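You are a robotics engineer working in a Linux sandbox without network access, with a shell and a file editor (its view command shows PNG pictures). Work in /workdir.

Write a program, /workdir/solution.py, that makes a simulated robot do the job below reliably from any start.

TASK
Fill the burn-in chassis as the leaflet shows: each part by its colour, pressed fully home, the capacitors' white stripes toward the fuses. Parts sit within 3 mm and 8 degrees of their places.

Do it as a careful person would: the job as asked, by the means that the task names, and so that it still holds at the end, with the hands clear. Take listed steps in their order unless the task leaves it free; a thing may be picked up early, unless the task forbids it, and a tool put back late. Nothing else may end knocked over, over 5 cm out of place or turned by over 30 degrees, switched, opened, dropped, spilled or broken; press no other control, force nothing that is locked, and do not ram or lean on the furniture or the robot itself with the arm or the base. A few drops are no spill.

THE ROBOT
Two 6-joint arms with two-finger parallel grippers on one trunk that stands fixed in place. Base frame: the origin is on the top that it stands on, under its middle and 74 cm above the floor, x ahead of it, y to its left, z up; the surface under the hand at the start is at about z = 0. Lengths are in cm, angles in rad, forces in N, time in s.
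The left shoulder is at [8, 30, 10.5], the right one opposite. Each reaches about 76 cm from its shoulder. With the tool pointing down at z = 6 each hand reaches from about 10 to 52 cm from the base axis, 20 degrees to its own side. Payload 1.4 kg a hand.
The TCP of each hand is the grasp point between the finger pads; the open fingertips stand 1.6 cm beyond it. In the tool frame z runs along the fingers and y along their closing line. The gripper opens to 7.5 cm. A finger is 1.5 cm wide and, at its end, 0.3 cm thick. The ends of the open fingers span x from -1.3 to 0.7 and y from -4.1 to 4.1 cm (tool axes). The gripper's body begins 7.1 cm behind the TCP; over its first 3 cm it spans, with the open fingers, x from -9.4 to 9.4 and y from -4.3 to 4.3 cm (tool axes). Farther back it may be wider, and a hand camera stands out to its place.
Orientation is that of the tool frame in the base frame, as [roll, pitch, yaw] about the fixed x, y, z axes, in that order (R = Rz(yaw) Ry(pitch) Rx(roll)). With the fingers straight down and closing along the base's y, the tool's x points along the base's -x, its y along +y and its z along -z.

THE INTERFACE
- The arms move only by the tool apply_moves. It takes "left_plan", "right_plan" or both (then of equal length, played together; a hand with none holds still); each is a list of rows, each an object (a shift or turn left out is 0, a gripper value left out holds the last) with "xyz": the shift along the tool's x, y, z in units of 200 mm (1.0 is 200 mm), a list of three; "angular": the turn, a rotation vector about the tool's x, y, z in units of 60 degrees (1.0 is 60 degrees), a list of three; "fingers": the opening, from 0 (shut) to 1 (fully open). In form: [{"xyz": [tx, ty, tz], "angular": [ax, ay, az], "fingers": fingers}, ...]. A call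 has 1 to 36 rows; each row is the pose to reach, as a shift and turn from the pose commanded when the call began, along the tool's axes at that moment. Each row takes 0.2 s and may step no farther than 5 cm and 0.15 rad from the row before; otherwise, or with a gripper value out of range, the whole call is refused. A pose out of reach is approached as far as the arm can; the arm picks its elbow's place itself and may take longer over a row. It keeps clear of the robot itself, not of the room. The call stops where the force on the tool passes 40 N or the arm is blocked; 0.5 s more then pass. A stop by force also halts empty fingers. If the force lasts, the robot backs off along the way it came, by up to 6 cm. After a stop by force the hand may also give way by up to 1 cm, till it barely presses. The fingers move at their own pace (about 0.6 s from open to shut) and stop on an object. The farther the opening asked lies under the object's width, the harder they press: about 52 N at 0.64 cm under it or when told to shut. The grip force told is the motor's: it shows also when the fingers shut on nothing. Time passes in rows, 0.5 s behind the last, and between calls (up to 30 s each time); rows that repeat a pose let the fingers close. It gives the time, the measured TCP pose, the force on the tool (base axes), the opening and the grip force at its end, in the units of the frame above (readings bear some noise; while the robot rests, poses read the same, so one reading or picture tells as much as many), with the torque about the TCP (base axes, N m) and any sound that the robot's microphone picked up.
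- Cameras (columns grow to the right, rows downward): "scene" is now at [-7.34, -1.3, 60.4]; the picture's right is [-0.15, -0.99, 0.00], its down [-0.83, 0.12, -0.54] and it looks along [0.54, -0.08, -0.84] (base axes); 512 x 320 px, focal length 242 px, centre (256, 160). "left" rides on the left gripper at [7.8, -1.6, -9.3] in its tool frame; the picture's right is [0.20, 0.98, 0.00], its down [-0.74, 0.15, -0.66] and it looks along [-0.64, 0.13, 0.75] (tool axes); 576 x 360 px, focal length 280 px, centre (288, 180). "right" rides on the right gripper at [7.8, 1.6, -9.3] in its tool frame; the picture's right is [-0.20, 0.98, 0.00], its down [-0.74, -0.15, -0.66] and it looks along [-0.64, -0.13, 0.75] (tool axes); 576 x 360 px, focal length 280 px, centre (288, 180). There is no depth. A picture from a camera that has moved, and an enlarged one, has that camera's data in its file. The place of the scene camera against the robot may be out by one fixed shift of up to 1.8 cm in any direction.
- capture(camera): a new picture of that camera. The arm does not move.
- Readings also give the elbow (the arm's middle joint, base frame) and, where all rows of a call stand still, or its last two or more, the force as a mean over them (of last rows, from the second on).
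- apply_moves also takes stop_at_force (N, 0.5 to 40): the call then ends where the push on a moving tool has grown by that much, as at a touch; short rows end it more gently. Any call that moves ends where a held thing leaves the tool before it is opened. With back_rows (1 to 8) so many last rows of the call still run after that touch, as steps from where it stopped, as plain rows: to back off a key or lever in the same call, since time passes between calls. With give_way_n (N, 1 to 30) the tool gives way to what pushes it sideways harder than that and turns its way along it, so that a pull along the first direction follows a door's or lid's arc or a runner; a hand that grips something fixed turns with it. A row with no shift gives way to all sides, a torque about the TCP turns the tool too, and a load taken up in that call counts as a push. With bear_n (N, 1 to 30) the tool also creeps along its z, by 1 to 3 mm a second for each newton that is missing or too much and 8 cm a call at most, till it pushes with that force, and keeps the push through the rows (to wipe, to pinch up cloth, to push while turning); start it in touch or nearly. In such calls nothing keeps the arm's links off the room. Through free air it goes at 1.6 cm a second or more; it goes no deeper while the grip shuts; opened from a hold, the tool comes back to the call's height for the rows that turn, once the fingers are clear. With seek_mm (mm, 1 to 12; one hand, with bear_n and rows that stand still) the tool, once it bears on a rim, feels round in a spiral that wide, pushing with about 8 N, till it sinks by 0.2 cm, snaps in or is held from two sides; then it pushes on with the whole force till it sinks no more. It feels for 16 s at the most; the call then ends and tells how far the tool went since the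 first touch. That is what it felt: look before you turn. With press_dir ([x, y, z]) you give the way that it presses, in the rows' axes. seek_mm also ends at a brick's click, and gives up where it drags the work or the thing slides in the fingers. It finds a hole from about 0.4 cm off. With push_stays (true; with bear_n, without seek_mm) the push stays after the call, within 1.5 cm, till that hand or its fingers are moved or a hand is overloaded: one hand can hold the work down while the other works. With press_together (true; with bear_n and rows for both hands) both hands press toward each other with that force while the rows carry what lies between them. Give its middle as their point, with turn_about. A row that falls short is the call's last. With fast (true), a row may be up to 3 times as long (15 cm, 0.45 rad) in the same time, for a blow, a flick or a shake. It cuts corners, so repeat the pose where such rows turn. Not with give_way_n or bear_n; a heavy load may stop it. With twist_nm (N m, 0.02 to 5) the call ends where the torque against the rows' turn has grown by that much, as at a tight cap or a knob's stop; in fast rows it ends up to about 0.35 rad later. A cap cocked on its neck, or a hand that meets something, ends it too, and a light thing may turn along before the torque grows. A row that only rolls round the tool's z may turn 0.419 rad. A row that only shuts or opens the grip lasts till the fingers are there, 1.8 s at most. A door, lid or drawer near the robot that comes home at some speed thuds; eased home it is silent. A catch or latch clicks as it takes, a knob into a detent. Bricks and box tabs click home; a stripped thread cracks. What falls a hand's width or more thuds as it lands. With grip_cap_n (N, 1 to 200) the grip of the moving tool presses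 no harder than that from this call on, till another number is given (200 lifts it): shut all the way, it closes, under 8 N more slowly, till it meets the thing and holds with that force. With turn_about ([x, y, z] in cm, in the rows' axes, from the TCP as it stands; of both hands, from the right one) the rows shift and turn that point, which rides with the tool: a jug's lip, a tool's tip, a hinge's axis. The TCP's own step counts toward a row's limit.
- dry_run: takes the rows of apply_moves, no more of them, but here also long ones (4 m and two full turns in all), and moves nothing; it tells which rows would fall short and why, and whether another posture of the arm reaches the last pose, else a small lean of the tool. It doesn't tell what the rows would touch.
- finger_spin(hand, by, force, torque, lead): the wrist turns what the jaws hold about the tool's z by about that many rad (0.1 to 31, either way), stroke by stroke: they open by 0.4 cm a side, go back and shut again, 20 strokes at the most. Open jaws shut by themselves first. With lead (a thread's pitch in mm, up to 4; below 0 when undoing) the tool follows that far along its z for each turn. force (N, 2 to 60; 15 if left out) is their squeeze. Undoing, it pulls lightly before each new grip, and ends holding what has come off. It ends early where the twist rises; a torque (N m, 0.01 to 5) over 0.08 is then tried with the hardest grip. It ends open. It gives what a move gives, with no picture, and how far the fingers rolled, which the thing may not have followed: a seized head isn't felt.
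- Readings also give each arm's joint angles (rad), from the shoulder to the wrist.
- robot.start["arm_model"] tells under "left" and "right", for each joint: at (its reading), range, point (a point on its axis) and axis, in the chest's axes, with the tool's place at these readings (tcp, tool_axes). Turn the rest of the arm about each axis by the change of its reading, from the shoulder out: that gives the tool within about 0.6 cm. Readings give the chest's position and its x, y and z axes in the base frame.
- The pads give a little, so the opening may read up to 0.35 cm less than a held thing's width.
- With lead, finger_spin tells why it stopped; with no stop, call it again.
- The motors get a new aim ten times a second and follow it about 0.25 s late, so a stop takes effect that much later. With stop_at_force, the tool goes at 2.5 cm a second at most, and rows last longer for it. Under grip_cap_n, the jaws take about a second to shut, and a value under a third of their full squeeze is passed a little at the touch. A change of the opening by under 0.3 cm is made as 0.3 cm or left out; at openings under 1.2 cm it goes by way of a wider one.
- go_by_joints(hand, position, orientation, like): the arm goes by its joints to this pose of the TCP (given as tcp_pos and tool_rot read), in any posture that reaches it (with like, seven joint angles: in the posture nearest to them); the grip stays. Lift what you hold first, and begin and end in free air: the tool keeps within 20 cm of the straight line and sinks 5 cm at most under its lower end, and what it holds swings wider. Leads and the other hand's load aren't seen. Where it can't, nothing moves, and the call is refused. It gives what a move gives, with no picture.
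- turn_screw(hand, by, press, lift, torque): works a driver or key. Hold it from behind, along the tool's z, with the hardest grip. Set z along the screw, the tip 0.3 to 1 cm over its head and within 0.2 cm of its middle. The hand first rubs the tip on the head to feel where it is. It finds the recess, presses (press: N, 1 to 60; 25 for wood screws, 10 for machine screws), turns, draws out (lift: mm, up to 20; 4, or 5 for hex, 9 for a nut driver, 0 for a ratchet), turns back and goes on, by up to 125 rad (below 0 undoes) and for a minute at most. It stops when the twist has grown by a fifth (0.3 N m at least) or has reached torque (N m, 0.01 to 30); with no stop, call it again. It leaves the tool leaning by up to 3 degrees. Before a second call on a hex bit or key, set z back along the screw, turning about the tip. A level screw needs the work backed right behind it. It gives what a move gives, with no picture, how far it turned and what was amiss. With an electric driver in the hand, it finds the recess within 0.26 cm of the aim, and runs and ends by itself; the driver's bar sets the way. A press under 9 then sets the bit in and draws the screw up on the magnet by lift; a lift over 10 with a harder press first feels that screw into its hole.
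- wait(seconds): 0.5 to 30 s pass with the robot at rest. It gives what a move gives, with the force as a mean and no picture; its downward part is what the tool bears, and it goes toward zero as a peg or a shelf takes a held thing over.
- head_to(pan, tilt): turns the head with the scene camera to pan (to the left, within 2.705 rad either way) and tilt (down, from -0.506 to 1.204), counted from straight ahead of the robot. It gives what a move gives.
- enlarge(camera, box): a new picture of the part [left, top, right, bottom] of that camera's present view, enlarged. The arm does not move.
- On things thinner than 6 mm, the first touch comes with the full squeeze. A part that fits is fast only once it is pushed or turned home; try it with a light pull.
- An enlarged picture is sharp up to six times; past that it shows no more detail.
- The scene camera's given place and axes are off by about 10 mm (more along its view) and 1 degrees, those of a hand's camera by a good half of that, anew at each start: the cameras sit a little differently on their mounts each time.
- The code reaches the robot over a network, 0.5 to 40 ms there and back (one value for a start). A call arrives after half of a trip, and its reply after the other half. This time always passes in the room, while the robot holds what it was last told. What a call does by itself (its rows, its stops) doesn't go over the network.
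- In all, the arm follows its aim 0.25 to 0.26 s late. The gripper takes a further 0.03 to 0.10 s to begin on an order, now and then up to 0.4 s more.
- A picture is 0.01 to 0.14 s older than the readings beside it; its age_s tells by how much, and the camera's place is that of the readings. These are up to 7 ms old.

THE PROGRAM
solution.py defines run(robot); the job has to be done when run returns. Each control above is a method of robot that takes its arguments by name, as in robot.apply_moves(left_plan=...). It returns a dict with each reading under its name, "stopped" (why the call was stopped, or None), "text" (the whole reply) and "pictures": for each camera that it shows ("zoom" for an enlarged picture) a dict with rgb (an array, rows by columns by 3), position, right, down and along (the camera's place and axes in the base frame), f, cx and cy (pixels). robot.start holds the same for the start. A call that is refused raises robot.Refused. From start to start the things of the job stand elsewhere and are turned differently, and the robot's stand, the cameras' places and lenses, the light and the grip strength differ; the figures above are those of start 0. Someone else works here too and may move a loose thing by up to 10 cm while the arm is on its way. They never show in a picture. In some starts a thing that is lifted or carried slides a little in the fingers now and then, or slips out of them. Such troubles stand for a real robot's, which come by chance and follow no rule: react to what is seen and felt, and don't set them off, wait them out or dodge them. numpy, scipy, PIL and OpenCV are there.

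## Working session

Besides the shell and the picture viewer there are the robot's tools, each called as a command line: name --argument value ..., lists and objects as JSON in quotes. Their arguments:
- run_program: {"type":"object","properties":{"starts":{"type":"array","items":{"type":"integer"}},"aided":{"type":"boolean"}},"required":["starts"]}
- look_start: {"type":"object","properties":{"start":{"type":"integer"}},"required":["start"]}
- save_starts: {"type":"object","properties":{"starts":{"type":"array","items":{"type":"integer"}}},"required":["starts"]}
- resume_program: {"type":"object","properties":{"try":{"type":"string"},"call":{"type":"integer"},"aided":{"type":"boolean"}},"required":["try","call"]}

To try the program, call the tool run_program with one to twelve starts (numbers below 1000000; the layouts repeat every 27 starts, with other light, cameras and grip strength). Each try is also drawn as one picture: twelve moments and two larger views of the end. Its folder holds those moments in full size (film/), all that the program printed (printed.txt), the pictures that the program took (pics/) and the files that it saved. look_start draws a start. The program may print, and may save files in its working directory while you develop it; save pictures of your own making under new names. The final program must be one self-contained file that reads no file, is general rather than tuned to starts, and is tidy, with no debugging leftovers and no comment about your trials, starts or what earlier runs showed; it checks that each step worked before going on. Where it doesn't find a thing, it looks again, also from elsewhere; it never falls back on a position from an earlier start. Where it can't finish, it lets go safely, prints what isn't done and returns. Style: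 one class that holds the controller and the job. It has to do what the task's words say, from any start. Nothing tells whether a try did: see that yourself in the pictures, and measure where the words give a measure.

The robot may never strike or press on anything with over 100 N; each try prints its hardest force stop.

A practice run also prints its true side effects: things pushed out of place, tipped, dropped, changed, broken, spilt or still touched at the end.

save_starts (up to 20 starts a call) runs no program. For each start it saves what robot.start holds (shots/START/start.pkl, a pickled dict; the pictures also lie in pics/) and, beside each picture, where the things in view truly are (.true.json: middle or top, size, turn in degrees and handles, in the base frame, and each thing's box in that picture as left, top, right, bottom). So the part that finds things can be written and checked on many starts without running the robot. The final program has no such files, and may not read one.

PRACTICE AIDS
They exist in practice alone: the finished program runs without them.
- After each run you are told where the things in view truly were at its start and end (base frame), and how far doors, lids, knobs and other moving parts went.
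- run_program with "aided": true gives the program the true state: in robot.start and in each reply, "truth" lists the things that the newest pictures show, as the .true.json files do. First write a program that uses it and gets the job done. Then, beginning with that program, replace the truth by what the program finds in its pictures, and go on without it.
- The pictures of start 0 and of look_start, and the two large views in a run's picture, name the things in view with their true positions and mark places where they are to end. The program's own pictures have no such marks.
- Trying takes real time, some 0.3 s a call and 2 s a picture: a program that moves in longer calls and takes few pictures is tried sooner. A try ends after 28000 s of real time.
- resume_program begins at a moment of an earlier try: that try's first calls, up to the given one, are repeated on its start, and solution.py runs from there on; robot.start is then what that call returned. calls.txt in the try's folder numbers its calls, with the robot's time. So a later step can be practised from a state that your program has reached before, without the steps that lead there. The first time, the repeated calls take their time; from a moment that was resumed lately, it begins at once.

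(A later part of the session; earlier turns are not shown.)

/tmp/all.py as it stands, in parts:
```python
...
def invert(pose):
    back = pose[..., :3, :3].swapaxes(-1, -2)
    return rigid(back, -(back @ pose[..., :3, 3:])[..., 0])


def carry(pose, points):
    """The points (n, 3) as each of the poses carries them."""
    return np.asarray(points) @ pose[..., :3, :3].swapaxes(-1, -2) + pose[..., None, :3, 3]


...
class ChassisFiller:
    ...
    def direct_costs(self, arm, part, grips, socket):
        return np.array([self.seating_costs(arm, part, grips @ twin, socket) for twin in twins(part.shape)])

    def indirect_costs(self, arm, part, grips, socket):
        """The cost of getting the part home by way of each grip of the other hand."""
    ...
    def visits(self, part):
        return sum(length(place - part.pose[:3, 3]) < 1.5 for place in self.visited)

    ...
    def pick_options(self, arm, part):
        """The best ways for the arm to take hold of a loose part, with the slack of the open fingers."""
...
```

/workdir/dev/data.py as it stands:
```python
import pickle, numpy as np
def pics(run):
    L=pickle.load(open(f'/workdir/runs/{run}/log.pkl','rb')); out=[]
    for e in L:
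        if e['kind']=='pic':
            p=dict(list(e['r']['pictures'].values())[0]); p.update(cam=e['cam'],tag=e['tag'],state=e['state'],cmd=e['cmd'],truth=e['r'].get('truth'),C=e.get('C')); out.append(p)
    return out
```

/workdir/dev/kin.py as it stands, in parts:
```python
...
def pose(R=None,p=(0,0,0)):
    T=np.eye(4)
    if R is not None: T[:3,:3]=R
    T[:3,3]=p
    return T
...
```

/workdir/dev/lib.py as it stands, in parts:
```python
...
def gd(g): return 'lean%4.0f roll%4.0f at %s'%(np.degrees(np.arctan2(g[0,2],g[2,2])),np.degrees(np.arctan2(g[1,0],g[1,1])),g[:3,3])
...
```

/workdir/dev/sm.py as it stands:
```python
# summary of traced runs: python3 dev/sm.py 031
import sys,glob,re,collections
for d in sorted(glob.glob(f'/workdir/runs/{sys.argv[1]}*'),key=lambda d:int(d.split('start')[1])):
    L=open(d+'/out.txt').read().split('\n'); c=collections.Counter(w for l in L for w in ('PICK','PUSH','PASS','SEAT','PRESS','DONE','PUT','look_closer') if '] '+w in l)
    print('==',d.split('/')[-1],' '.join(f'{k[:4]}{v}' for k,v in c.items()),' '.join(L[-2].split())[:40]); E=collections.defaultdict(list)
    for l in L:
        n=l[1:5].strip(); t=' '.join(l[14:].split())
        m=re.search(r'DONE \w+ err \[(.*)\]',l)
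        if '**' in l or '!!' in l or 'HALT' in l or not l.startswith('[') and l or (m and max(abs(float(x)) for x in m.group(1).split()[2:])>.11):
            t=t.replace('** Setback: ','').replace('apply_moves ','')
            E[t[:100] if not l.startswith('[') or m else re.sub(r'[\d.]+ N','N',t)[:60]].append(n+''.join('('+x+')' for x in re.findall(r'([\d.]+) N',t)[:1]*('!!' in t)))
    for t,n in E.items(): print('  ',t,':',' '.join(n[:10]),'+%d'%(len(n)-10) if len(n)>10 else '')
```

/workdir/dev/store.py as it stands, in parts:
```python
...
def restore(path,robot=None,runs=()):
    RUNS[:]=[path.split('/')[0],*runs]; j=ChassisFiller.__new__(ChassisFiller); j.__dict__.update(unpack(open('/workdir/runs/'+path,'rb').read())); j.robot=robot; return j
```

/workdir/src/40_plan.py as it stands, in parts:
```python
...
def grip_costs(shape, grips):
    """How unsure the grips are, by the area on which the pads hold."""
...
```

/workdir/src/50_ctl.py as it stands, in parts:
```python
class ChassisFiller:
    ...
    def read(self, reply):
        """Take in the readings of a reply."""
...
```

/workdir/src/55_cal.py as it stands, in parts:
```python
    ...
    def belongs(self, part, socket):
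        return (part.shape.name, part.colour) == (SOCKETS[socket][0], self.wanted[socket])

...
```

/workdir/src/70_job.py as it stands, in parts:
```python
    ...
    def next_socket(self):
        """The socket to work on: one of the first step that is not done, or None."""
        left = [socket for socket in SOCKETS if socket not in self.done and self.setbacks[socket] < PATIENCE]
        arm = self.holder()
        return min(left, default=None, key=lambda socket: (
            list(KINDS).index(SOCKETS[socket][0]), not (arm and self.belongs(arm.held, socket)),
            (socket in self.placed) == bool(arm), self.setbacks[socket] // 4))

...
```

run_program --starts '[28,29,31,33,34,36,37,43,50,52]' --aided true

```text
start 28: the program ran to its end; ended at 1951 s after 1400 calls; force stops 0; side effects: burn fuse11 is still touched; picture: runs/035_start28/film.png
truly, at the start (base frame, cm): blue plug-in capacitor middle [42.1, 3.1, 2.1], turned 7.0 degrees; brown plug-in capacitor middle [42.4, 10.4, 2.1], turned -159.0 degrees; brown plug-in capacitor middle [46.1, -31.8, 2.0], turned 100.0 degrees; blue plug-in capacitor middle [46.5, -41.0, 4.2], turned -90.0 degrees; orange plug-in relay middle [54.4, 6.5, 1.3], turned 12.0 degrees; orange plug-in relay middle [39.9, 14.8, 2.1], turned -167.0 degrees; orange plug-in relay middle [38.5, -35.0, 3.6], turned -90.0 degrees; red shorting link middle [52.6, -53.1, 1.1], turned -114.0 degrees; red shorting link middle [35.8, -45.5, 1.4], turned 13.0 degrees; yellow blade fuse middle [30.5, -35.0, 3.1], turned -90.0 degrees; blue blade fuse middle [30.5, 3.0, 3.1], turned -90.0 degrees; yellow blade fuse middle [25.4, 12.8, 1.3], turned -145.0 degrees; blue blade fuse middle [18.7, -2.2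, 0.8], turned 171.0 degrees; burn-in chassis middle [37.5, -16.0, 2.5], turned -90.0 degrees; burn-in kit board middle [36.5, -16.0, 1.3], turned -90.0 degrees; burn-in leaflet middle [63.5, -23.0, 13.3], turned -90.0 degrees
truly, at the end (base frame, cm): blue plug-in capacitor middle [42.7, -21.4, 5.8], turned -90.0 degrees; brown plug-in capacitor middle [42.7, -10.6, 5.8], turned -90.0 degrees; brown plug-in capacitor middle [11.8, -24.5, 1.3], turned -166.0 degrees; blue plug-in capacitor middle [42.7, -5.2, 5.8], turned -90.0 degrees; orange plug-in relay middle [37.3, -18.7, 5.2], turned -91.0 degrees; orange plug-in relay middle [37.3, -13.3, 5.2], turned 90.0 degrees; orange plug-in relay middle [37.3, -7.9, 5.2], turned 90.0 degrees; red shorting link middle [42.7, -26.8, 4.7], turned 90.0 degrees; yellow blade fuse middle [32.1, -5.2, 4.7], turned 90.0 degrees; blue blade fuse middle [32.1, -10.6, 4.7], turned -90.0 degrees; yellow blade fuse middle [38.0, 5.1, 12.6], turned -23.0 degrees; blue blade fuse middle [18.4, -2.2, 0.5], turned 171.0 degrees; burn-in chassis middle [37.5, -16.0, 2.5], turned -90.0 degrees; burn-in kit board middle [36.5, -16.0, 1.3], turned -90.0 degrees; burn-in leaflet middle [63.5, -23.0, 13.3], turned -90.0 degrees

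start 29: the program ran to its end; ended at 1967 s after 1400 calls; force stops 0; side effects: none; picture: runs/035_start29/film.png
truly, at the start (base frame, cm): blue plug-in capacitor middle [54.3, 11.7, 1.3], turned -76.0 degrees; brown plug-in capacitor middle [56.0, 21.4, 1.2], turned -14.0 degrees; brown plug-in capacitor middle [50.4, -25.9, 2.0], turned -35.0 degrees; blue plug-in capacitor middle [41.4, -29.7, 2.0], turned -168.0 degrees; orange plug-in relay middle [50.5, 2.7, 2.1], turned -36.0 degrees; orange plug-in relay middle [37.8, 28.0, 2.1], turned 14.0 degrees; orange plug-in relay middle [50.2, -20.4, 2.1], turned 143.0 degrees; red shorting link middle [47.2, -35.3, 1.4], turned 4.0 degrees; red shorting link middle [35.5, -36.6, 1.4], turned -95.0 degrees; yellow blade fuse middle [30.5, -25.0, 3.1], turned -90.0 degrees; blue blade fuse middle [30.5, 13.0, 3.1], turned -90.0 degrees; yellow blade fuse middle [30.4, 26.8, 1.3], turned -27.0 degrees; blue blade fuse middle [24.7, 17.5, 1.3], turned 13.0 degrees; burn-in chassis middle [37.5, -6.0, 2.5], turned -90.0 degrees; burn-in kit board middle [36.5, -6.0, 1.3], turned -90.0 degrees; burn-in leaflet middle [63.5, -13.0, 13.3], turned -90.0 degrees
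truly, at the end (base frame, cm): blue plug-in capacitor middle [42.7, -11.4, 5.8], turned -90.0 degrees; brown plug-in capacitor middle [42.7, -0.6, 5.8], turned -90.0 degrees; brown plug-in capacitor middle [42.7, -6.0, 5.8], turned -90.0 degrees; blue plug-in capacitor middle [42.7, 4.8, 5.8], turned -90.0 degrees; orange plug-in relay middle [50.3, -9.0, 2.1], turned -89.0 degrees; orange plug-in relay middle [37.3, 2.1, 5.2], turned -90.0 degrees; orange plug-in relay middle [37.3, -3.3, 5.2], turned -91.0 degrees; red shorting link middle [42.7, -16.8, 4.7], turned 90.0 degrees; red shorting link middle [37.3, -16.8, 4.7], turned 90.0 degrees; yellow blade fuse middle [32.1, 4.8, 4.7], turned 90.0 degrees; blue blade fuse middle [32.1, -0.6, 4.7], turned -90.0 degrees; yellow blade fuse middle [32.1, -6.0, 4.7], turned 90.0 degrees; blue blade fuse middle [32.1, -11.4, 4.7], turned -90.0 degrees; burn-in chassis middle [37.5, -6.0, 2.5], turned -90.0 degrees; burn-in kit board middle [36.5, -6.0, 1.3], turned -90.0 degrees

start 31: the program ran to its end; ended at 1935 s after 1400 calls; force stops 0; side effects: burn fuse12 is still touched; picture: runs/035_start31/film.png
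truly, at the start (base frame, cm): blue plug-in capacitor middle [54.5, 12.0, 1.3], turned -100.0 degrees; brown plug-in capacitor middle [43.5, 22.3, 2.1], turned 105.0 degrees; brown plug-in capacitor middle [49.4, -28.0, 2.2], turned 24.0 degrees; blue plug-in capacitor middle [43.5, -39.7, 2.1], turned 147.0 degrees; orange plug-in relay middle [38.5, 13.0, 3.6], turned -90.0 degrees; orange plug-in relay middle [43.4, 26.6, 2.1], turned -90.0 degrees; orange plug-in relay middle [50.8, -17.2, 2.1], turned -105.0 degrees; red shorting link middle [38.4, -40.4, 1.4], turned 109.0 degrees; red shorting link middle [30.5, -31.5, 3.1], turned -90.0 degrees; yellow blade fuse middle [30.5, -25.0, 3.1], turned -90.0 degrees; blue blade fuse middle [30.5, 13.0, 3.1], turned -90.0 degrees; yellow blade fuse middle [29.3, 23.3, 1.3], turned 91.0 degrees; blue blade fuse middle [24.9, 16.5, 1.3], turned -93.0 degrees; burn-in chassis middle [37.5, -6.0, 2.5], turned -90.0 degrees; burn-in kit board middle [36.5, -6.0, 1.3], turned -90.0 degrees; burn-in leaflet middle [63.5, -13.0, 13.3], turned -90.0 degrees
truly, at the end (base frame, cm): blue plug-in capacitor middle [42.7, -11.4, 5.8], turned -90.0 degrees; brown plug-in capacitor middle [42.7, -0.6, 5.8], turned -90.0 degrees; brown plug-in capacitor middle [42.7, -6.0, 5.8], turned -90.0 degrees; blue plug-in capacitor middle [42.7, 4.8, 5.8], turned -90.0 degrees; orange plug-in relay middle [37.3, 2.1, 5.2], turned -90.0 degrees; orange plug-in relay middle [37.3, -3.3, 5.2], turned 91.0 degrees; orange plug-in relay middle [37.3, -8.7, 5.2], turned 90.0 degrees; red shorting link middle [37.3, -16.8, 4.7], turned -89.0 degrees; red shorting link middle [42.7, -16.8, 4.7], turned 90.0 degrees; yellow blade fuse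 middle [32.1, 4.8, 4.7], turned -90.0 degrees; blue blade fuse middle [32.1, -0.6, 4.7], turned -90.0 degrees; yellow blade fuse middle [22.1, 5.5, 2.3], turned -95.0 degrees; blue blade fuse middle [32.3, -11.5, 6.6], turned -92.0 degrees; burn-in chassis middle [37.5, -6.0, 2.5], turned -90.0 degrees; burn-in kit board middle [36.5, -6.0, 1.3], turned -90.0 degrees; burn-in leaflet middle [63.5, -13.0, 13.3], turned -90.0 degrees

start 33: the program ran to its end; ended at 2052 s after 1400 calls; force stops 0; side effects: none; picture: runs/035_start33/film.png
truly, at the start (base frame, cm): blue plug-in capacitor middle [41.7, 2.1, 2.1], turned -174.0 degrees; brown plug-in capacitor middle [47.4, 13.9, 2.1], turned -112.0 degrees; brown plug-in capacitor middle [46.5, -35.0, 4.2], turned 0.0 degrees; blue plug-in capacitor middle [50.3, -45.4, 2.1], turned -148.0 degrees; orange plug-in relay middle [51.6, 5.9, 2.1], turned -71.0 degrees; orange plug-in relay middle [40.0, 13.0, 2.1], turned -141.0 degrees; orange plug-in relay middle [38.5, -35.0, 3.6], turned -90.0 degrees; red shorting link middle [42.8, -46.7, 1.4], turned 33.0 degrees; red shorting link middle [37.1, -50.4, 1.4], turned -52.0 degrees; yellow blade fuse middle [30.5, -35.0, 3.1], turned -90.0 degrees; blue blade fuse middle [24.6, -1.3, 1.3], turned 56.0 degrees; yellow blade fuse middle [24.9, 7.5, 1.3], turned 136.0 degrees; blue blade fuse middle [18.4, 7.6, 0.5], turned -41.0 degrees; burn-in chassis middle [37.5, -16.0, 2.5], turned -90.0 degrees; burn-in kit board middle [36.5, -16.0, 1.3], turned -90.0 degrees; burn-in leaflet middle [63.7, -26.2, 13.3], turned -90.0 degrees
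truly, at the end (base frame, cm): blue plug-in capacitor middle [42.7, -21.4, 5.8], turned -90.0 degrees; brown plug-in capacitor middle [42.7, -16.0, 5.8], turned -90.0 degrees; brown plug-in capacitor middle [42.7, -10.6, 5.8], turned -90.0 degrees; blue plug-in capacitor middle [42.7, -5.2, 5.8], turned -90.0 degrees; orange plug-in relay middle [37.3, -18.7, 5.2], turned 90.0 degrees; orange plug-in relay middle [37.3, -13.3, 5.2], turned 90.0 degrees; orange plug-in relay middle [37.3, -7.9, 5.2], turned -90.0 degrees; red shorting link middle [37.3, -26.8, 4.7], turned 90.0 degrees; red shorting link middle [42.7, -26.8, 4.7], turned 90.0 degrees; yellow blade fuse middle [32.1, -5.3, 4.9], turned 90.0 degrees; blue blade fuse middle [19.0, -0.9, 0.5], turned -4.0 degrees; yellow blade fuse middle [32.1, -16.0, 4.7], turned -90.0 degrees; blue blade fuse middle [29.7, -10.2, 4.2], turned 89.0 degrees

start 34: the program ran to its end; ended at 1898 s after 1400 calls; force stops 2, the hardest at 45 N; side effects: none; picture: runs/035_start34/film.png
truly, at the start (base frame, cm): blue plug-in capacitor middle [55.3, 11.4, 1.2], turned 50.0 degrees; brown plug-in capacitor middle [41.8, 18.3, 2.1], turned 35.0 degrees; brown plug-in capacitor middle [49.3, -32.9, 2.0], turned -91.0 degrees; blue plug-in capacitor middle [46.0, -51.7, 1.3], turned -65.0 degrees; orange plug-in relay middle [35.1, 8.8, 2.1], turned 177.0 degrees; orange plug-in relay middle [45.7, 19.9, 2.1], turned 35.0 degrees; orange plug-in relay middle [35.0, -29.7, 2.1], turned 4.0 degrees; red shorting link middle [39.4, -41.4, 1.4], turned 12.0 degrees; red shorting link middle [30.5, -36.5, 3.1], turned -90.0 degrees; yellow blade fuse middle [30.5, -30.0, 3.1], turned -90.0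 degrees; blue blade fuse middle [30.5, 8.0, 3.1], turned -90.0 degrees; yellow blade fuse middle [29.0, 15.8, 3.2], turned 0.0 degrees; blue blade fuse middle [22.8, 11.9, 1.3], turned -104.0 degrees; burn-in chassis middle [37.5, -11.0, 2.5], turned -90.0 degrees; burn-in kit board middle [36.5, -11.0, 1.3], turned -90.0 degrees; burn-in leaflet middle [64.0, -19.2, 13.3], turned -89.0 degrees
truly, at the end (base frame, cm): blue plug-in capacitor middle [44.4, -19.7, 5.8], turned -92.0 degrees; brown plug-in capacitor middle [44.8, -8.9, 5.8], turned -92.0 degrees; brown plug-in capacitor middle [44.6, -14.3, 5.8], turned -92.0 degrees; blue plug-in capacitor middle [45.1, -3.5, 5.8], turned -92.0 degrees; orange plug-in relay middle [39.1, -16.8, 5.2], turned 87.0 degrees; orange plug-in relay middle [39.6, -6.0, 5.2], turned 87.0 degrees; orange plug-in relay middle [39.3, -11.4, 5.2], turned 87.0 degrees; red shorting link middle [38.7, -24.9, 4.7], turned -92.0 degrees; red shorting link middle [44.1, -25.1, 4.7], turned 88.0 degrees; yellow blade fuse middle [34.5, -3.1, 4.7], turned -92.0 degrees; blue blade fuse middle [34.2, -8.5, 4.7], turned -92.0 degrees; yellow blade fuse middle [34.0, -13.9, 4.7], turned 88.0 degrees; blue blade fuse middle [25.2, 10.0, 1.3], turned -93.0 degrees; burn-in kit board middle [38.4, -14.0, 1.3], turned -93.0 degrees; burn-in chassis middle [39.4, -14.1, 2.5], turned -92.0 degrees

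start 36: the program ran to its end; ended at 1881 s after 1341 calls; force stops 1, the hardest at 44 N; side effects: none; picture: runs/035_start36/film.png
truly, at the start (base frame, cm): blue plug-in capacitor middle [49.6, 4.4, 2.0], turned 174.0 degrees; brown plug-in capacitor middle [49.9, 9.7, 2.0], turned -24.0 degrees; brown plug-in capacitor middle [42.6, -37.7, 2.1], turned 178.0 degrees; blue plug-in capacitor middle [49.5, -38.8, 2.0], turned 23.0 degrees; orange plug-in relay middle [38.5, 3.0, 3.6], turned -90.0 degrees; orange plug-in relay middle [50.3, 17.1, 2.1], turned -41.0 degrees; orange plug-in relay middle [38.5, -35.0, 3.6], turned -90.0 degrees; red shorting link middle [49.9, -47.2, 1.4], turned -53.0 degrees; red shorting link middle [37.5, -48.8, 1.4], turned -152.0 degrees; yellow blade fuse middle [30.5, -35.0, 3.1], turned -90.0 degrees; blue blade fuse middle [28.7, 4.3, 3.2], turned 0.0 degrees; yellow blade fuse middle [27.7, 17.6, 1.3], turned 157.0 degrees; blue blade fuse middle [19.2, 9.1, 0.8], turned -62.0 degrees; burn-in chassis middle [37.5, -16.0, 2.5], turned -90.0 degrees; burn-in kit board middle [36.5, -16.0, 1.3], turned -90.0 degrees; burn-in leaflet middle [63.9, -23.5, 13.3], turned -90.0 degrees
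truly, at the end (base frame, cm): blue plug-in capacitor middle [42.7, -27.8, 5.8], turned -84.0 degrees; brown plug-in capacitor middle [42.2, -22.4, 5.8], turned -84.0 degrees; brown plug-in capacitor middle [41.6, -17.1, 5.8], turned -84.0 degrees; blue plug-in capacitor middle [41.0, -11.7, 5.8], turned -84.0 degrees; orange plug-in relay middle [36.5, -20.3, 5.2], turned -83.0 degrees; orange plug-in relay middle [37.1, -25.7, 5.2], turned 96.0 degrees; orange plug-in relay middle [35.9, -14.9, 5.2], turned 96.0 degrees; red shorting link middle [43.3, -33.2, 4.7], turned -84.0 degrees; red shorting link middle [37.9, -33.7, 4.7], turned 96.0 degrees; yellow blade fuse middle [30.5, -12.8, 4.7], turned -84.0 degrees; blue blade fuse middle [31.1, -18.2, 4.7], turned -84.0 degrees; yellow blade fuse middle [31.6, -23.5, 4.7], turned 96.0 degrees; blue blade fuse middle [32.2, -28.9, 4.7], turned 96.0 degrees; burn-in chassis middle [37.0, -23.0, 2.5], turned -84.0 degrees; burn-in kit board middle [36.0, -23.1, 1.3], turned -84.0 degrees

start 37: the program ran to its end; ended at 1604 s after 1191 calls; force stops 0; side effects: none; picture: runs/035_start37/film.png
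truly, at the start (base frame, cm): blue plug-in capacitor middle [39.8, 8.2, 4.3], turned 65.0 degrees; brown plug-in capacitor middle [44.3, 17.6, 2.1], turned 97.0 degrees; brown plug-in capacitor middle [46.5, -30.0, 4.2], turned 0.0 degrees; blue plug-in capacitor middle [46.1, -44.2, 2.1], turned 97.0 degrees; orange plug-in relay middle [49.7, -6.0, 2.1], turned -118.0 degrees; orange plug-in relay middle [43.3, 23.1, 2.1], turned -41.0 degrees; orange plug-in relay middle [38.5, -30.0, 3.6], turned -90.0 degrees; red shorting link middle [42.1, -36.5, 1.4], turned 0.0 degrees; red shorting link middle [30.5, -36.5, 3.1], turned -90.0 degrees; yellow blade fuse middle [30.5, -30.0, 3.1], turned -90.0 degrees; blue blade fuse middle [32.4, 10.8, 2.2], turned -13.0 degrees; yellow blade fuse middle [25.3, 16.4, 1.3], turned 37.0 degrees; blue blade fuse middle [19.0, 6.7, 0.8], turned -144.0 degrees; burn-in chassis middle [37.5, -11.0, 2.5], turned -90.0 degrees; burn-in kit board middle [36.5, -11.0, 1.3], turned -90.0 degrees; burn-in leaflet middle [64.0, -19.4, 13.3], turned -90.0 degrees
truly, at the end (base frame, cm): blue plug-in capacitor middle [42.5, -0.1, 5.8], turned -93.0 degrees; brown plug-in capacitor middle [41.9, -10.9, 5.8], turned -93.0 degrees; brown plug-in capacitor middle [42.2, -5.5, 5.8], turned -93.0 degrees; blue plug-in capacitor middle [41.5, -16.3, 5.8], turned -93.0 degrees; orange plug-in relay middle [36.3, -13.3, 5.2], turned 86.0 degrees; orange plug-in relay middle [36.7, -7.9, 5.2], turned 87.0 degrees; orange plug-in relay middle [37.0, -2.5, 5.2], turned -93.0 degrees; red shorting link middle [35.8, -21.4, 4.7], turned -93.0 degrees; red shorting link middle [41.2, -21.7, 4.7], turned 87.0 degrees; yellow blade fuse middle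 [31.9, 0.5, 4.7], turned -93.0 degrees; blue blade fuse middle [31.0, -15.7, 4.7], turned -93.0 degrees; yellow blade fuse middle [31.3, -10.3, 4.7], turned -93.0 degrees; blue blade fuse middle [31.6, -4.9, 4.7], turned 87.0 degrees

start 43: the program ran to its end; ended at 93 s after 73 calls; force stops 0; side effects: none; picture: runs/035_start43/film.png
truly, at the start (base frame, cm): blue plug-in capacitor middle [45.9, -5.0, 2.0], turned 90.0 degrees; brown plug-in capacitor middle [45.8, 4.0, 2.0], turned -108.0 degrees; brown plug-in capacitor middle [41.5, -40.0, 4.2], turned 0.0 degrees; blue plug-in capacitor middle [38.9, -55.7, 2.1], turned 73.0 degrees; orange plug-in relay middle [30.4, 0.2, 2.6], turned -78.0 degrees; orange plug-in relay middle [37.0, 13.5, 2.1], turned 158.0 degrees; orange plug-in relay middle [44.7, -23.8, 2.1], turned 11.0 degrees; red shorting link middle [38.3, -46.4, 1.4], turned -5.0 degrees; red shorting link middle [25.5, -46.5, 3.1], turned -90.0 degrees; yellow blade fuse middle [25.5, -40.0, 3.1], turned -90.0 degrees; blue blade fuse middle [25.7, -5.3, 3.1], turned 98.0 degrees; yellow blade fuse middle [25.5, 4.5, 3.1], turned -90.0 degrees; blue blade fuse middle [16.6, -1.0, 1.3], turned -163.0 degrees
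truly, at the end (base frame, cm): blue plug-in capacitor middle [45.9, -5.0, 2.0], turned 90.0 degrees; brown plug-in capacitor middle [45.8, 4.0, 2.0], turned -108.0 degrees; brown plug-in capacitor middle [41.5, -40.0, 4.2], turned 0.0 degrees; blue plug-in capacitor middle [38.9, -55.7, 2.1], turned 73.0 degrees; orange plug-in relay middle [30.4, 0.2, 2.6], turned -78.0 degrees; orange plug-in relay middle [37.0, 13.5, 2.1], turned 158.0 degrees; orange plug-in relay middle [44.7, -23.8, 2.1], turned 11.0 degrees; red shorting link middle [38.3, -46.4, 1.4], turned -5.0 degrees; red shorting link middle [25.5, -46.5, 3.1], turned -90.0 degrees; yellow blade fuse middle [25.5, -40.0, 3.1], turned -90.0 degrees; blue blade fuse middle [25.7, -5.3, 3.1], turned 98.0 degrees; yellow blade fuse middle [25.5, 4.5, 3.1], turned -90.0 degrees; blue blade fuse middle [16.6, -1.0, 1.3], turned -163.0 degrees; burn-in chassis middle [32.5, -21.0, 2.5], turned -90.0 degrees; burn-in kit board middle [31.5, -21.0, 1.3], turned -90.0 degrees

start 50: the program ran to its end; ended at 2041 s after 1400 calls; force stops 0; side effects: none; picture: runs/035_start50/film.png
truly, at the start (base frame, cm): blue plug-in capacitor middle [36.3, -2.1, 2.0], turned 180.0 degrees; brown plug-in capacitor middle [36.5, 3.2, 2.1], turned 180.0 degrees; brown plug-in capacitor middle [44.7, -35.7, 2.1], turned 20.0 degrees; blue plug-in capacitor middle [44.6, -45.8, 2.0], turned -10.0 degrees; orange plug-in relay middle [44.8, -9.1, 2.1], turned -18.0 degrees; orange plug-in relay middle [36.3, 10.5, 2.1], turned 115.0 degrees; orange plug-in relay middle [33.5, -40.0, 3.6], turned -90.0 degrees; red shorting link middle [45.8, -51.4, 1.4], turned -67.0 degrees; red shorting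 link middle [25.5, -46.5, 3.1], turned -90.0 degrees; yellow blade fuse middle [25.5, -40.0, 3.1], turned -90.0 degrees; blue blade fuse middle [26.5, 0.4, 2.4], turned 0.0 degrees; yellow blade fuse middle [16.2, 6.7, 1.3], turned -144.0 degrees; blue blade fuse middle [11.1, -1.9, 0.5], turned 28.0 degrees
truly, at the end (base frame, cm): blue plug-in capacitor middle [37.9, -26.5, 6.0], turned -90.0 degrees; brown plug-in capacitor middle [37.7, -21.1, 5.8], turned -90.0 degrees; brown plug-in capacitor middle [37.7, -15.7, 5.8], turned -90.0 degrees; blue plug-in capacitor middle [37.7, -10.3, 5.9], turned -90.0 degrees; orange plug-in relay middle [32.3, -23.7, 5.2], turned -90.0 degrees; orange plug-in relay middle [32.3, -18.4, 5.2], turned -91.0 degrees; orange plug-in relay middle [32.3, -13.0, 5.3], turned -90.0 degrees; red shorting link middle [32.3, -31.9, 4.7], turned 90.0 degrees; red shorting link middle [37.7, -31.9, 4.7], turned 90.0 degrees; yellow blade fuse middle [27.1, -10.3, 4.9], turned -90.0 degrees; blue blade fuse middle [30.1, -15.2, 5.6], turned 113.0 degrees; yellow blade fuse middle [27.1, -21.1, 4.7], turned -90.0 degrees; blue blade fuse middle [13.6, -21.1, 0.5], turned -15.0 degrees; burn-in chassis middle [32.5, -21.1, 2.5], turned -90.0 degrees; burn-in kit board middle [31.5, -21.0, 1.3], turned -90.0 degrees

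start 52: the program ran to its end; ended at 1814 s after 1377 calls; force stops 0; side effects: none; picture: runs/035_start52/film.png
truly, at the start (base frame, cm): blue plug-in capacitor middle [45.1, -2.7, 2.1], turned -169.0 degrees; brown plug-in capacitor middle [40.2, 10.8, 3.8], turned 8.0 degrees; brown plug-in capacitor middle [44.6, -28.0, 2.0], turned -173.0 degrees; blue plug-in capacitor middle [37.8, -37.3, 2.2], turned 126.0 degrees; orange plug-in relay middle [33.5, 8.0, 3.6], turned -90.0 degrees; orange plug-in relay middle [33.5, 22.2, 2.1], turned -100.0 degrees; orange plug-in relay middle [30.3, -32.1, 2.5], turned -40.0 degrees; red shorting link middle [45.6, -36.6, 1.4], turned -108.0 degrees; red shorting link middle [31.7, -45.9, 1.4], turned 77.0 degrees; yellow blade fuse middle [25.5, -30.0, 3.1], turned -90.0 degrees; blue blade fuse middle [25.5, 8.0, 3.1], turned -90.0 degrees; yellow blade fuse middle [25.5, 14.5, 3.1], turned -90.0 degrees; blue blade fuse middle [15.2, 8.7, 1.2], turned -59.0 degrees; burn-in leaflet middle [58.9, -20.2, 13.3], turned -91.0 degrees; burn-in chassis middle [32.5, -11.0, 2.5], turned -90.0 degrees; burn-in kit board middle [31.5, -11.0, 1.3], turned -90.0 degrees
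truly, at the end (base frame, cm): blue plug-in capacitor middle [37.8, 0.3, 5.8], turned -88.0 degrees; brown plug-in capacitor middle [37.9, -5.1, 5.8], turned -88.0 degrees; brown plug-in capacitor middle [38.1, -10.5, 5.8], turned -88.0 degrees; blue plug-in capacitor middle [38.2, -15.9, 5.9], turned -88.0 degrees; orange plug-in relay middle [32.5, -2.5, 5.2], turned -89.0 degrees; orange plug-in relay middle [32.6, -7.9, 5.2], turned -89.0 degrees; orange plug-in relay middle [32.8, -13.3, 5.2], turned 91.0 degrees; red shorting link middle [33.0, -21.4, 4.7], turned 91.0 degrees; red shorting link middle [38.4, -21.3, 4.7], turned 91.0 degrees; yellow blade fuse middle [27.5, -10.8, 4.7], turned -88.0 degrees; blue blade fuse middle [27.3, -5.4, 4.7], turned 92.0 degrees; yellow blade fuse middle [27.2, 0.0, 4.7], turned -88.0 degrees; blue blade fuse middle [27.6, -16.2, 4.7], turned 92.0 degrees
```

```bash
cd /workdir && python3 dev/sm.py 035
```

```text
== 035_start28 PICK20 PASS35 SEAT11 PRES10 DONE10 PUSH5 PUT2 [1400 1950.7] cpu 126
   the hands cannot meet : 86 1027 1029 1031 1033 
   no grip was found that seats the part : 307 391 478 
   the part cannot be seated with this grip : 483 
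   !! None ["left hand out of reach, approached as far as the a : 590 604 617 632 649 662 677 690 703 
   the arm fell short : 592 606 619 634 651 664 679 692 705 
   the fingers did not close on the part : 868 886 905 1071 1192 
   a part is no longer where it was : 1007 
   HALT : 1400 
== 035_start29 PICK21 PUSH15 PASS20 SEAT14 PRES12 DONE12 PUT1 [1400 1966.7] cpu 183
   the fingers did not get round the part : 87 104 355 870 887 
   the part does not lie as it seemed to : 646 689 
   the fingers did not get behind the part : 661 702 
   a part is no longer where it was : 774 
   the fingers did not close on the part : 1123 1210 
   the part cannot be seated with this grip : 1181 1235 
   HALT : 1400 
== 035_start31 PICK18 PASS27 SEAT13 PRES13 DONE11 PUSH6 PUT2 [1400 1934.7] cpu 118
   the fingers did not get round the part : 396 414 650 667 683 700 
   the fingers did not get behind the part : 427 
   the part is not seen in the other hand : 860 
   the fingers did not close on the part : 874 1042 1227 1243 1259 1292 
   the part does not stand in its socket : 1010 1022 
   HALT : 1400 
== 035_start33 PICK15 PASS12 SEAT12 PRES13 DONE11 PUSH26 [1400 2051.0] cpu 211
   the fingers did not get round the part : 251 
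   DONE F1 err [-0.03 0.37 -0.16] : 843 
   the part does not stand in its socket : 920 932 
   the part does not lie as it seemed to : 943 955 
   a part is no longer where it was : 1157 
   HALT : 1400 
== 035_start34 PICK30 PASS13 SEAT14 PRES12 DONE12 PUSH8 look1 PUT1 [1400 1897.7] cpu 154
   the fingers did not close on the part : 223 1338 1387 
   the part does not lie as it seemed to : 413 1352 
   the part is stuck : 855 865 899 908 
   !! stopped in row 11 (left hand): the force on the tool pass : 867(45) 
   stopped in row 11 (left hand): the force on the tool passed  : 869 
   !! stopped in row 10 (left hand): the force on the tool pass : 910(40) 
   stopped in row 10 (left hand): the force on the tool passed  : 912 
   the hands cannot meet : 919 921 
   the fingers did not get round the part : 947 
   a part is no longer where it was : 1023 1037 1048 1062 1076 1090 1118 1133 1316 1367 
   HALT : 1400 
== 035_start36 PICK19 PASS27 SEAT16 PRES13 DONE13 PUSH1 PUT1 [1341 1880.4] cpu 103
   the part is not seen in the fingers : 249 253 257 
   the fingers did not close on the part : 530 987 1043 1058 1280 
   the part is stuck : 859 868 902 911 
   !! stopped in row 6 (right hand): the held thing left the to : 870 
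   stopped in row 6 (right hand): the held thing left the tool; : 872 
   !! stopped in row 16 (right hand): the held thing left the t : 913 
   stopped in row 16 (right hand): the held thing left the tool : 915 
   the part cannot be seated with this grip : 1012 
   a part is no longer where it was : 1077 1155 
   the fingers did not get round the part : 1174 
   !! stopped in row 6 (left hand): the force on the tool passe : 1251(44) 
   ** All parts are home. : 1341 
== 035_start37 PICK13 PASS22 SEAT15 PRES14 DONE13 PUSH2 [1191 1603.4] cpu 83
   the part is not seen in the fingers : 236 240 244 
   !! None ["left hand out of reach, approached as far as the a : 558 
   the arm fell short : 560 
   !! stopped in row 10 (left hand): the held thing left the to : 616 
   stopped in row 10 (left hand): the held thing left the tool; : 618 
   the pins do not find their holes : 831 
   the fingers did not get round the part : 937 
   the fingers did not close on the part : 1051 
   ** All parts are home. : 1191 
== 035_start43  [ 73 92.6] cpu 8
   the right camera does not show the fingertips : 72 
   ** Not done: C1, C2, C3, C4, K1, K2, K3, J1, J2, F1, F2, F3, : 73 
== 035_start50 PUSH18 PICK19 PASS15 SEAT13 PRES14 DONE11 PUT4 [1400 2040.0] cpu 207
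   the part cannot be seated with this grip : 132 
   the part does not go home : 213 
   DONE C1 err [ 0.19 0.09 -0.16] : 231 
   a part is no longer where it was : 234 
   the fingers did not get behind the part : 310 
   the hands cannot meet : 348 
   !! stopped in row 10 (left hand): the held thing left the to : 350 
   stopped in row 10 (left hand): the held thing left the tool; : 352 
   the part is not seen in the fingers : 353 1141 
   the fingers did not get round the part : 401 420 582 
   the part does not lie as it seemed to : 550 
   DONE C4 err [-0.14 -0.29 -0.26] : 698 
   DONE K1 err [ 0.18 0.15 -0.15] : 741 
   DONE F1 err [ 0.18 0.16 -0.16] : 1097 
   the part is not seen in the other hand : 1116 1125 1136 
   there is no free place for the part : 1142 1143 1144 
   the part does not stand in its socket : 1279 1291 
   HALT : 1400 
== 035_start52 PICK16 PASS21 SEAT17 PRES13 DONE13 PUT2 [1377 1813.7] cpu 87
   DONE C4 err [ 0.22 -0.07 -0.16] : 332 
   the fingers did not close on the part : 483 502 521 539 691 
   the part has slid in the fingers : 790 
   the pins do not find their holes : 965 1015 1085 1137 
   a part is no longer where it was : 1265 
   ** All parts are home. : 1377 
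```

```bash
cd /workdir && cat dev/lg.sh; grep -h -A1 "PUSH" runs/035_start33/out.txt | grep -v '^--' | cut -c1-130 | sed 's/  */ /g' | head -24; echo; for s in 29 50; do grep -h "PUSH" runs/035_start$s/out.txt | cut -c1-110 | sed 's/  */ /g'; done
```

```text
#!/bin/bash
# lg.sh RUN from to
awk -v a=$2 -v b=$3 '{n=substr($0,2,4)+0; if(n>=a&&n<=b){gsub(/  +/," "); print substr($0,1,170)}}' /workdir/runs/$1/out.txt
[ 260 384.6] PUSH right blue [ 4.25 18.62 2.07] [1.44 2.16 0. ] cost 3.49
[ 262 394.6] located blue capacitor [ 4.32 18.34 2.33] [ 0.11 -0.99 -0.04] m 0.94 err [ 0.26 -0.19 0.21]
[ 275 412.1] PUSH left blue [ 4.81 19.1 1.99] [0.27 4.09 0. ] cost 2.65
[ 277 419.7] located blue capacitor [ 4.57 19.26 2.17] [ 0.04 -1. 0.02] m 1.03 err [0.09 0.13 0.18]
[1026 1381.9] PUSH left blue [-12.44 14.42 1.65] [-1.95 -1.71 0. ] cost 0.35
[1031 1396.7] located blue fuse [-12.35 14.48 1.48] [-0.83 0.56 -0.05] m 1.40 err [0.17 0. 0.15]
[1044 1415.5] PUSH right blue [-13.33 13.6 1.54] [-1.71 -1.95 0. ] cost 0.30
[1046 1423.0] located blue fuse [-13.09 13.52 1.4 ] [-0.68 0.7 -0.23] m 1.32 err [ 0.32 -0.07 -0.03]
[1060 1445.0] PUSH left blue [-14.47 13.19 1.29] [-2.7 3.08 0. ] cost 0.36
[1062 1453.5] located blue fuse [-14.42 13.14 1.51] [-0.59 0.81 -0.04] m 1.53 err [0.24 0.01 0.18]
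[1075 1471.6] PUSH right blue [-14.19 12.63 1.57] [-4.66 -3.11 0. ] cost 0.49
[1078 1483.7] located blue fuse [-14.09 12.57 1.5 ] [-0.59 0.81 -0.05] m 1.52 err [ 0.17 -0.07 0.18]
[1092 1503.7] PUSH right blue [-13.62 11.98 1.3 ] [-2.33 -1.15 0. ] cost 0.40
[1095 1514.0] located blue fuse [-13.62 11.96 1.48] [-0.58 0.81 -0.1 ] m 1.56 err [0.15 0.02 0.12]
[1109 1533.4] PUSH right blue [-12.92 11.09 1.24] [ 1.44 -2.16 0. ] cost 0.21
[1111 1541.1] located blue fuse [-12.8 11.05 1.38] [-0.61 0.79 -0.03] m 1.51 err [0.35 0.01 0.07]
[1124 1559.0] PUSH left blue [-14.2 12.76 1.68] [ 1.71 -1.95 0. ] cost -0.01
[1126 1563.9] located blue fuse [-13.95 12.77 1.27] [-0.55 0.83 -0.03] m 1.43 err [ 0.23 0.05 -0.05]
[1139 1583.2] PUSH left blue [-15.09 12.17 1.7 ] [-1.71 1.95 0. ] cost 0.23
[1141 1589.3] located blue fuse [-14.78 12.11 1.31] [-0.44 0.89 -0.1 ] m 1.48 err [ 0.26 0.03 -0.05]
[1155 1610.3] PUSH left blue [-13.72 13.13 1.39] [-3.88 -1.32 0. ] cost 0.92
[1157 1619.7] ** Setback: a part is no longer where it was
[1167 1628.1] PUSH right blue [-13.83 13.15 1.6 ] [-2.33 -1.15 0. ] cost 0.68
[1169 1637.2] located blue fuse [-13.56 13.09 1.36] [-0.57 0.82 -0.05] m 1.36 err [ 0.31 -0.03 0.04]

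[ 112 152.8] PUSH right blue [ 4.14 -24.1 1.97] [ 0.63 -9.58 0. ] cost 1.10
[ 259 358.0] PUSH right brown [ 12.79 -20.25 1.97] [1.44 2.16 0. ] cost 2.68
[ 566 780.7] PUSH left orange [12.66 8.22 2.19] [-0.84 -2.46 0. ] cost 0.42
[ 582 804.9] PUSH left orange [12.92 5.72 2.44] [-0.17 -2.59 0. ] cost 0.60
[ 598 831.0] PUSH left orange [12.46 4.45 2.31] [-0.84 -2.46 0. ] cost 1.16
[ 614 858.8] PUSH left orange [12.56 3.3 2.16] [ 0.27 -4.09 0. ] cost 1.20
[ 629 885.8] PUSH left orange [12.53 2.4 2.06] [ 0.51 -2.55 0. ] cost 1.40
[ 656 928.2] PUSH right orange [12.85 0.93 2.33] [-0.84 2.46 0. ] cost 0.88
[ 671 955.6] PUSH right orange [12.63 0.39 2.54] [-0.17 2.59 0. ] cost 1.19
[ 697 1003.5] PUSH right orange [13.19 1.75 2.16] [-0.84 2.46 0. ] cost 2.73
[ 712 1031.2] PUSH left orange [12.57 1.02 2.55] [-0.51 -2.55 0. ] cost 2.08
[ 727 1055.6] PUSH right orange [12.42 1.27 2.51] [-0.63 9.58 0. ] cost 2.85
[ 742 1084.2] PUSH left orange [12.57 2.13 2.56] [-1.09 -5.49 0. ] cost 2.34
[ 757 1108.4] PUSH left orange [12.28 1.26 2.27] [ 0.84 -2.46 0. ] cost 3.51
[ 896 1282.9] PUSH right red [ -2.56 -30.67 1.32] [-2.55 0.51 0. ] cost 0.56
[ 83 117.4] PUSH right blue [ 12.25 -24.39 2.03] [2.48 5.02 0. ] cost 0.95
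[ 304 445.1] PUSH right brown [ 4. 24.59 2.2 ] [5.33 7.98 0. ] cost 3.82
[ 321 478.1] PUSH left brown [ 4.43 24.48 2.38] [1.71 1.95 0. ] cost 3.77
[ 362 531.5] PUSH right blue [ 3.9 18.55 2.09] [1.09 5.49 0. ] cost 1.62
[ 377 556.2] PUSH right blue [ 4.03 19.6 1.96] [1.09 5.49 0. ] cost 1.90
[ 428 629.9] PUSH right brown [-10.33 15.8 1.9 ] [-2.44 -7.2 0. ] cost 2.29
[ 517 766.5] PUSH left blue [ 3.98 21.79 1.94] [ 0.17 -2.59 0. ] cost 3.83
[ 533 794.7] PUSH left blue [ 4.11 20.43 2.11] [1.09 5.49 0. ] cost 4.32
[ 558 836.7] PUSH right blue [ 6.02 22.17 2.15] [-0.8 4.02 0. ] cost 2.48
[ 591 887.1] PUSH right blue [ 6.13 23.57 2.11] [-0.51 -2.55 0. ] cost 3.48
[1218 1744.2] PUSH left blue [-12.6 2.31 1.46] [ 0.17 -2.59 0. ] cost 0.16
[1299 1845.7] PUSH right blue [-12.71 1.13 1.57] [ 0.17 -2.59 0. ] cost 0.45
[1316 1878.3] PUSH right blue [-12.48 3.07 1.45] [1.15 2.33 0. ] cost 0.46
[1332 1908.0] PUSH right blue [-12.3 2.64 1.27] [0.51 2.55 0. ] cost 0.24
[1349 1940.0] PUSH right blue [-12.86 1.57 1.83] [-0.51 -2.55 0. ] cost 1.14
[1366 1974.8] PUSH right blue [-14.92 -1.86 1.57] [-1.95 -1.71 0. ] cost 0.16
[1383 2005.9] PUSH right blue [-16.12 -1.23 1.38] [-2.59 -0.17 0. ] cost 0.40
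[1400 2040.0] PUSH left blue [-18.97 -0.61 0.71] [-0.51 -2.55 0. ] cost 0.22
```

```bash
cd /workdir && cat > dev/t36.py <<'EOF'
exec(open('/workdir/dev/lib.py').read())
for a in sys.argv[1:]:
    run,n=a.split(':'); j=restore(f'035_start{run}/s{n}.pkl' if '_' not in run else f'{run}/s{n}.pkl'); s=j.next_socket(); print('==',a,s)
    for p in j.loose:
        if not j.belongs(p,s): continue
        print(p.colour,p.pose[:3,3],p.pose[:3,2],'base',carry(invert(j.arms[0].base),[p.pose[:3,3]])[0],'visits',j.visits(p),'low %.2f'%carry(p.pose,p.shape.probes)[:,2].min())
        for arm in j.arms:
            o=j.pick_options(arm,p)
            if not o: print('  ',arm.name,'none'); continue
            d=j.direct_costs(arm,p,o.grips,s).min(0); i=j.indirect_costs(arm,p,o.grips,s).min(1); k=np.argmin(o.costs+np.minimum(d,i))
            print('  ',arm.name,len(o.costs),'best cost %.1f risk %.1f'%(o.costs.min(),o.risks.min()),'| chosen %.1f risk %.1f direct %.1f indirect %.1f area %.2f'%(o.costs[k],o.risks[k],d[k],i[k],grip_costs(p.shape,o.grips[k][None])[0]),gd(o.grips[k]),'tilt %.0f'%np.degrees(np.arccos(-(p.pose@invert(o.grips[k]))[2,2])))
EOF
python3 dev/t36.py 33:1044 33:1092 33:1124 29:566 29:629 50:1218 50:1316 50:428 29:896
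```

```text
== 33:1044 F4
blue [-8.35  5.7   4.09] [ 1.   -0.03  0.05] base [ 29.32 -10.79   3.57] visits 2 low 3.59
   left 13 best cost 1.4 risk 1.2 | chosen 1.9 risk 1.8 direct 99.0 indirect 1.6 area 0.80 lean -75 roll   0 at [0.49 0.   1.32] tilt 18
   right 12 best cost 1.4 risk 1.2 | chosen 1.5 risk 1.2 direct 1.2 indirect 4.9 area 0.86 lean  45 roll 180 at [0.36 0.   1.81] tilt 48
blue [-13.33  13.6    1.54] [-0.7   0.71 -0.07] base [24.44 -2.8   1.12] visits 2 low 0.96
   left 9 best cost 0.4 risk 0.4 | chosen 0.9 risk 0.8 direct 99.0 indirect 2.1 area 0.61 lean 105 roll   0 at [-0.49  0.    1.43] tilt 19
   right 24 best cost 0.4 risk 0.4 | chosen 0.5 risk 0.5 direct 99.0 indirect 2.4 area 0.33 lean -90 roll 180 at [-0.5  0.   1.1] tilt 5
== 33:1092 F2
blue [-8.35  5.7   4.09] [ 1.   -0.03  0.05] base [ 29.32 -10.79   3.57] visits 2 low 3.59
   left 13 best cost 1.4 risk 1.2 | chosen 1.5 risk 1.2 direct 1.2 indirect 5.3 area 0.86 lean  45 roll 180 at [0.36 0.   1.81] tilt 48
   right 12 best cost 1.4 risk 1.2 | chosen 1.5 risk 1.2 direct 1.2 indirect 4.9 area 0.86 lean  45 roll 180 at [0.36 0.   1.81] tilt 48
blue [-13.62  11.98   1.3 ] [-0.6   0.8  -0.04] base [24.11 -4.42  0.88] visits 3 low 0.75
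   left 6 best cost 0.6 risk 0.6 | chosen 0.9 risk 0.9 direct 99.0 indirect 1.8 area 0.86 lean 105 roll   0 at [-0.49  0.    1.58] tilt 18
   right 18 best cost 0.6 risk 0.6 | chosen 0.7 risk 0.7 direct 99.0 indirect 1.4 area 0.70 lean -90 roll 180 at [0.5 0.  1.3] tilt 3
== 33:1124 F2
blue [-8.35  5.7   4.09] [ 1.   -0.03  0.05] base [ 29.32 -10.79   3.57] visits 2 low 3.59
   left 13 best cost 1.4 risk 1.2 | chosen 1.5 risk 1.2 direct 1.2 indirect 5.3 area 0.86 lean  45 roll 180 at [0.36 0.   1.81] tilt 48
   right 12 best cost 1.4 risk 1.2 | chosen 1.5 risk 1.2 direct 1.2 indirect 4.9 area 0.86 lean  45 roll 180 at [0.36 0.   1.81] tilt 48
blue [-14.2   12.76   1.68] [-0.55  0.84 -0.01] base [23.56 -3.63  1.27] visits 5 low 1.20
   left 12 best cost 0.2 risk 0.2 | chosen 0.6 risk 0.5 direct 99.0 indirect 1.6 area 0.54 lean 120 roll 180 at [-0.44  0.    1.35] tilt 31
   right 19 best cost 0.2 risk 0.2 | chosen 0.3 risk 0.3 direct 99.0 indirect 1.7 area 0.25 lean -90 roll   0 at [0.  0.  0.8] tilt 1
== 29:566 K3
orange [12.66  8.22  2.19] [ 0.59  0.81 -0.01] base [50.23  3.14  1.77] visits 1 low 0.86
   left none
   right none
== 29:629 K3
orange [12.53  2.4   2.06] [ 0.8   0.59 -0.04] base [50.22 -2.68  1.66] visits 2 low 0.67
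   left none
   right none
== 50:1218 F2
blue [-5.56 21.28  2.52] [-0.01  0.32 -0.95] base [26.71  0.24  2.56] visits 0 low 1.30
   left 9 best cost 1.4 risk 1.3 | chosen 1.6 risk 1.6 direct 1.0 indirect 4.3 area 0.80 lean  30 roll 180 at [0.25 0.   1.74] tilt 11
   right 10 best cost 2.0 risk 1.8 | chosen 2.1 risk 1.9 direct 0.6 indirect 2.4 area 0.56 lean   0 roll -90 at [0.  0.  2.1] tilt 19
blue [-12.6    2.31   1.46] [-0.99 -0.12 -0.04] base [ 19.76 -18.77   1.59] visits 1 low 0.96
   left none
   right none
== 50:1316 F4
blue [-2.17  5.66  4.98] [-0.04  0.17  0.98] base [ 30.18 -15.36   5.09] visits 0 low 3.61
   left 8 best cost 3.1 risk 3.1 | chosen 3.6 risk 3.3 direct 99.0 indirect 1.5 area 0.80 lean 150 roll   0 at [-0.25  0.    1.74] tilt 30
   right 9 best cost 2.6 risk 2.6 | chosen 2.6 risk 2.6 direct 99.0 indirect 101.1 area 0.01 lean 165 roll -90 at [0.  0.  1.6] tilt 5
blue [-12.48   3.07   1.45] [-0.97  0.22 -0.02] base [ 19.88 -18.01   1.58] visits 2 low 0.92
   left 2 best cost 0.8 risk 0.7 | chosen 0.8 risk 0.7 direct 99.0 indirect 1.8 area 0.73 lean 120 roll 180 at [0.   0.   1.45] tilt 31
   right 8 best cost 0.5 risk 0.4 | chosen 0.7 risk 0.7 direct 99.0 indirect 5.1 area 0.63 lean 105 roll 180 at [0.49 0.   1.17] tilt 16
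== 50:428 C3
brown [-10.33  15.8    1.9 ] [-0.81 -0.59  0.01] base [21.97 -5.27  1.97] visits 1 low 0.64
   left 34 best cost 2.3 risk 2.1 | chosen 2.3 risk 2.1 direct 99.0 indirect 1.3 area 0.25 lean-120 roll -60 at [0.77 0.   1.74] tilt 31
   right 23 best cost 2.3 risk 2.2 | chosen 3.6 risk 3.2 direct 99.0 indirect 2.4 area 0.31 lean  75 roll 150 at [0.86 0.   1.53] tilt 25
== 29:896 J2
red [ -2.56 -30.67   1.32] [ 1.   -0.09  0.  ] base [ 35.84 -36.07   1.19] visits 3 low 0.71
   left none
   right 9 best cost 0.2 risk 0.2 | chosen 0.7 risk 0.6 direct 99.0 indirect 3.9 area 0.58 lean -60 roll 180 at [-0.5   0.    1.74] tilt 30
```

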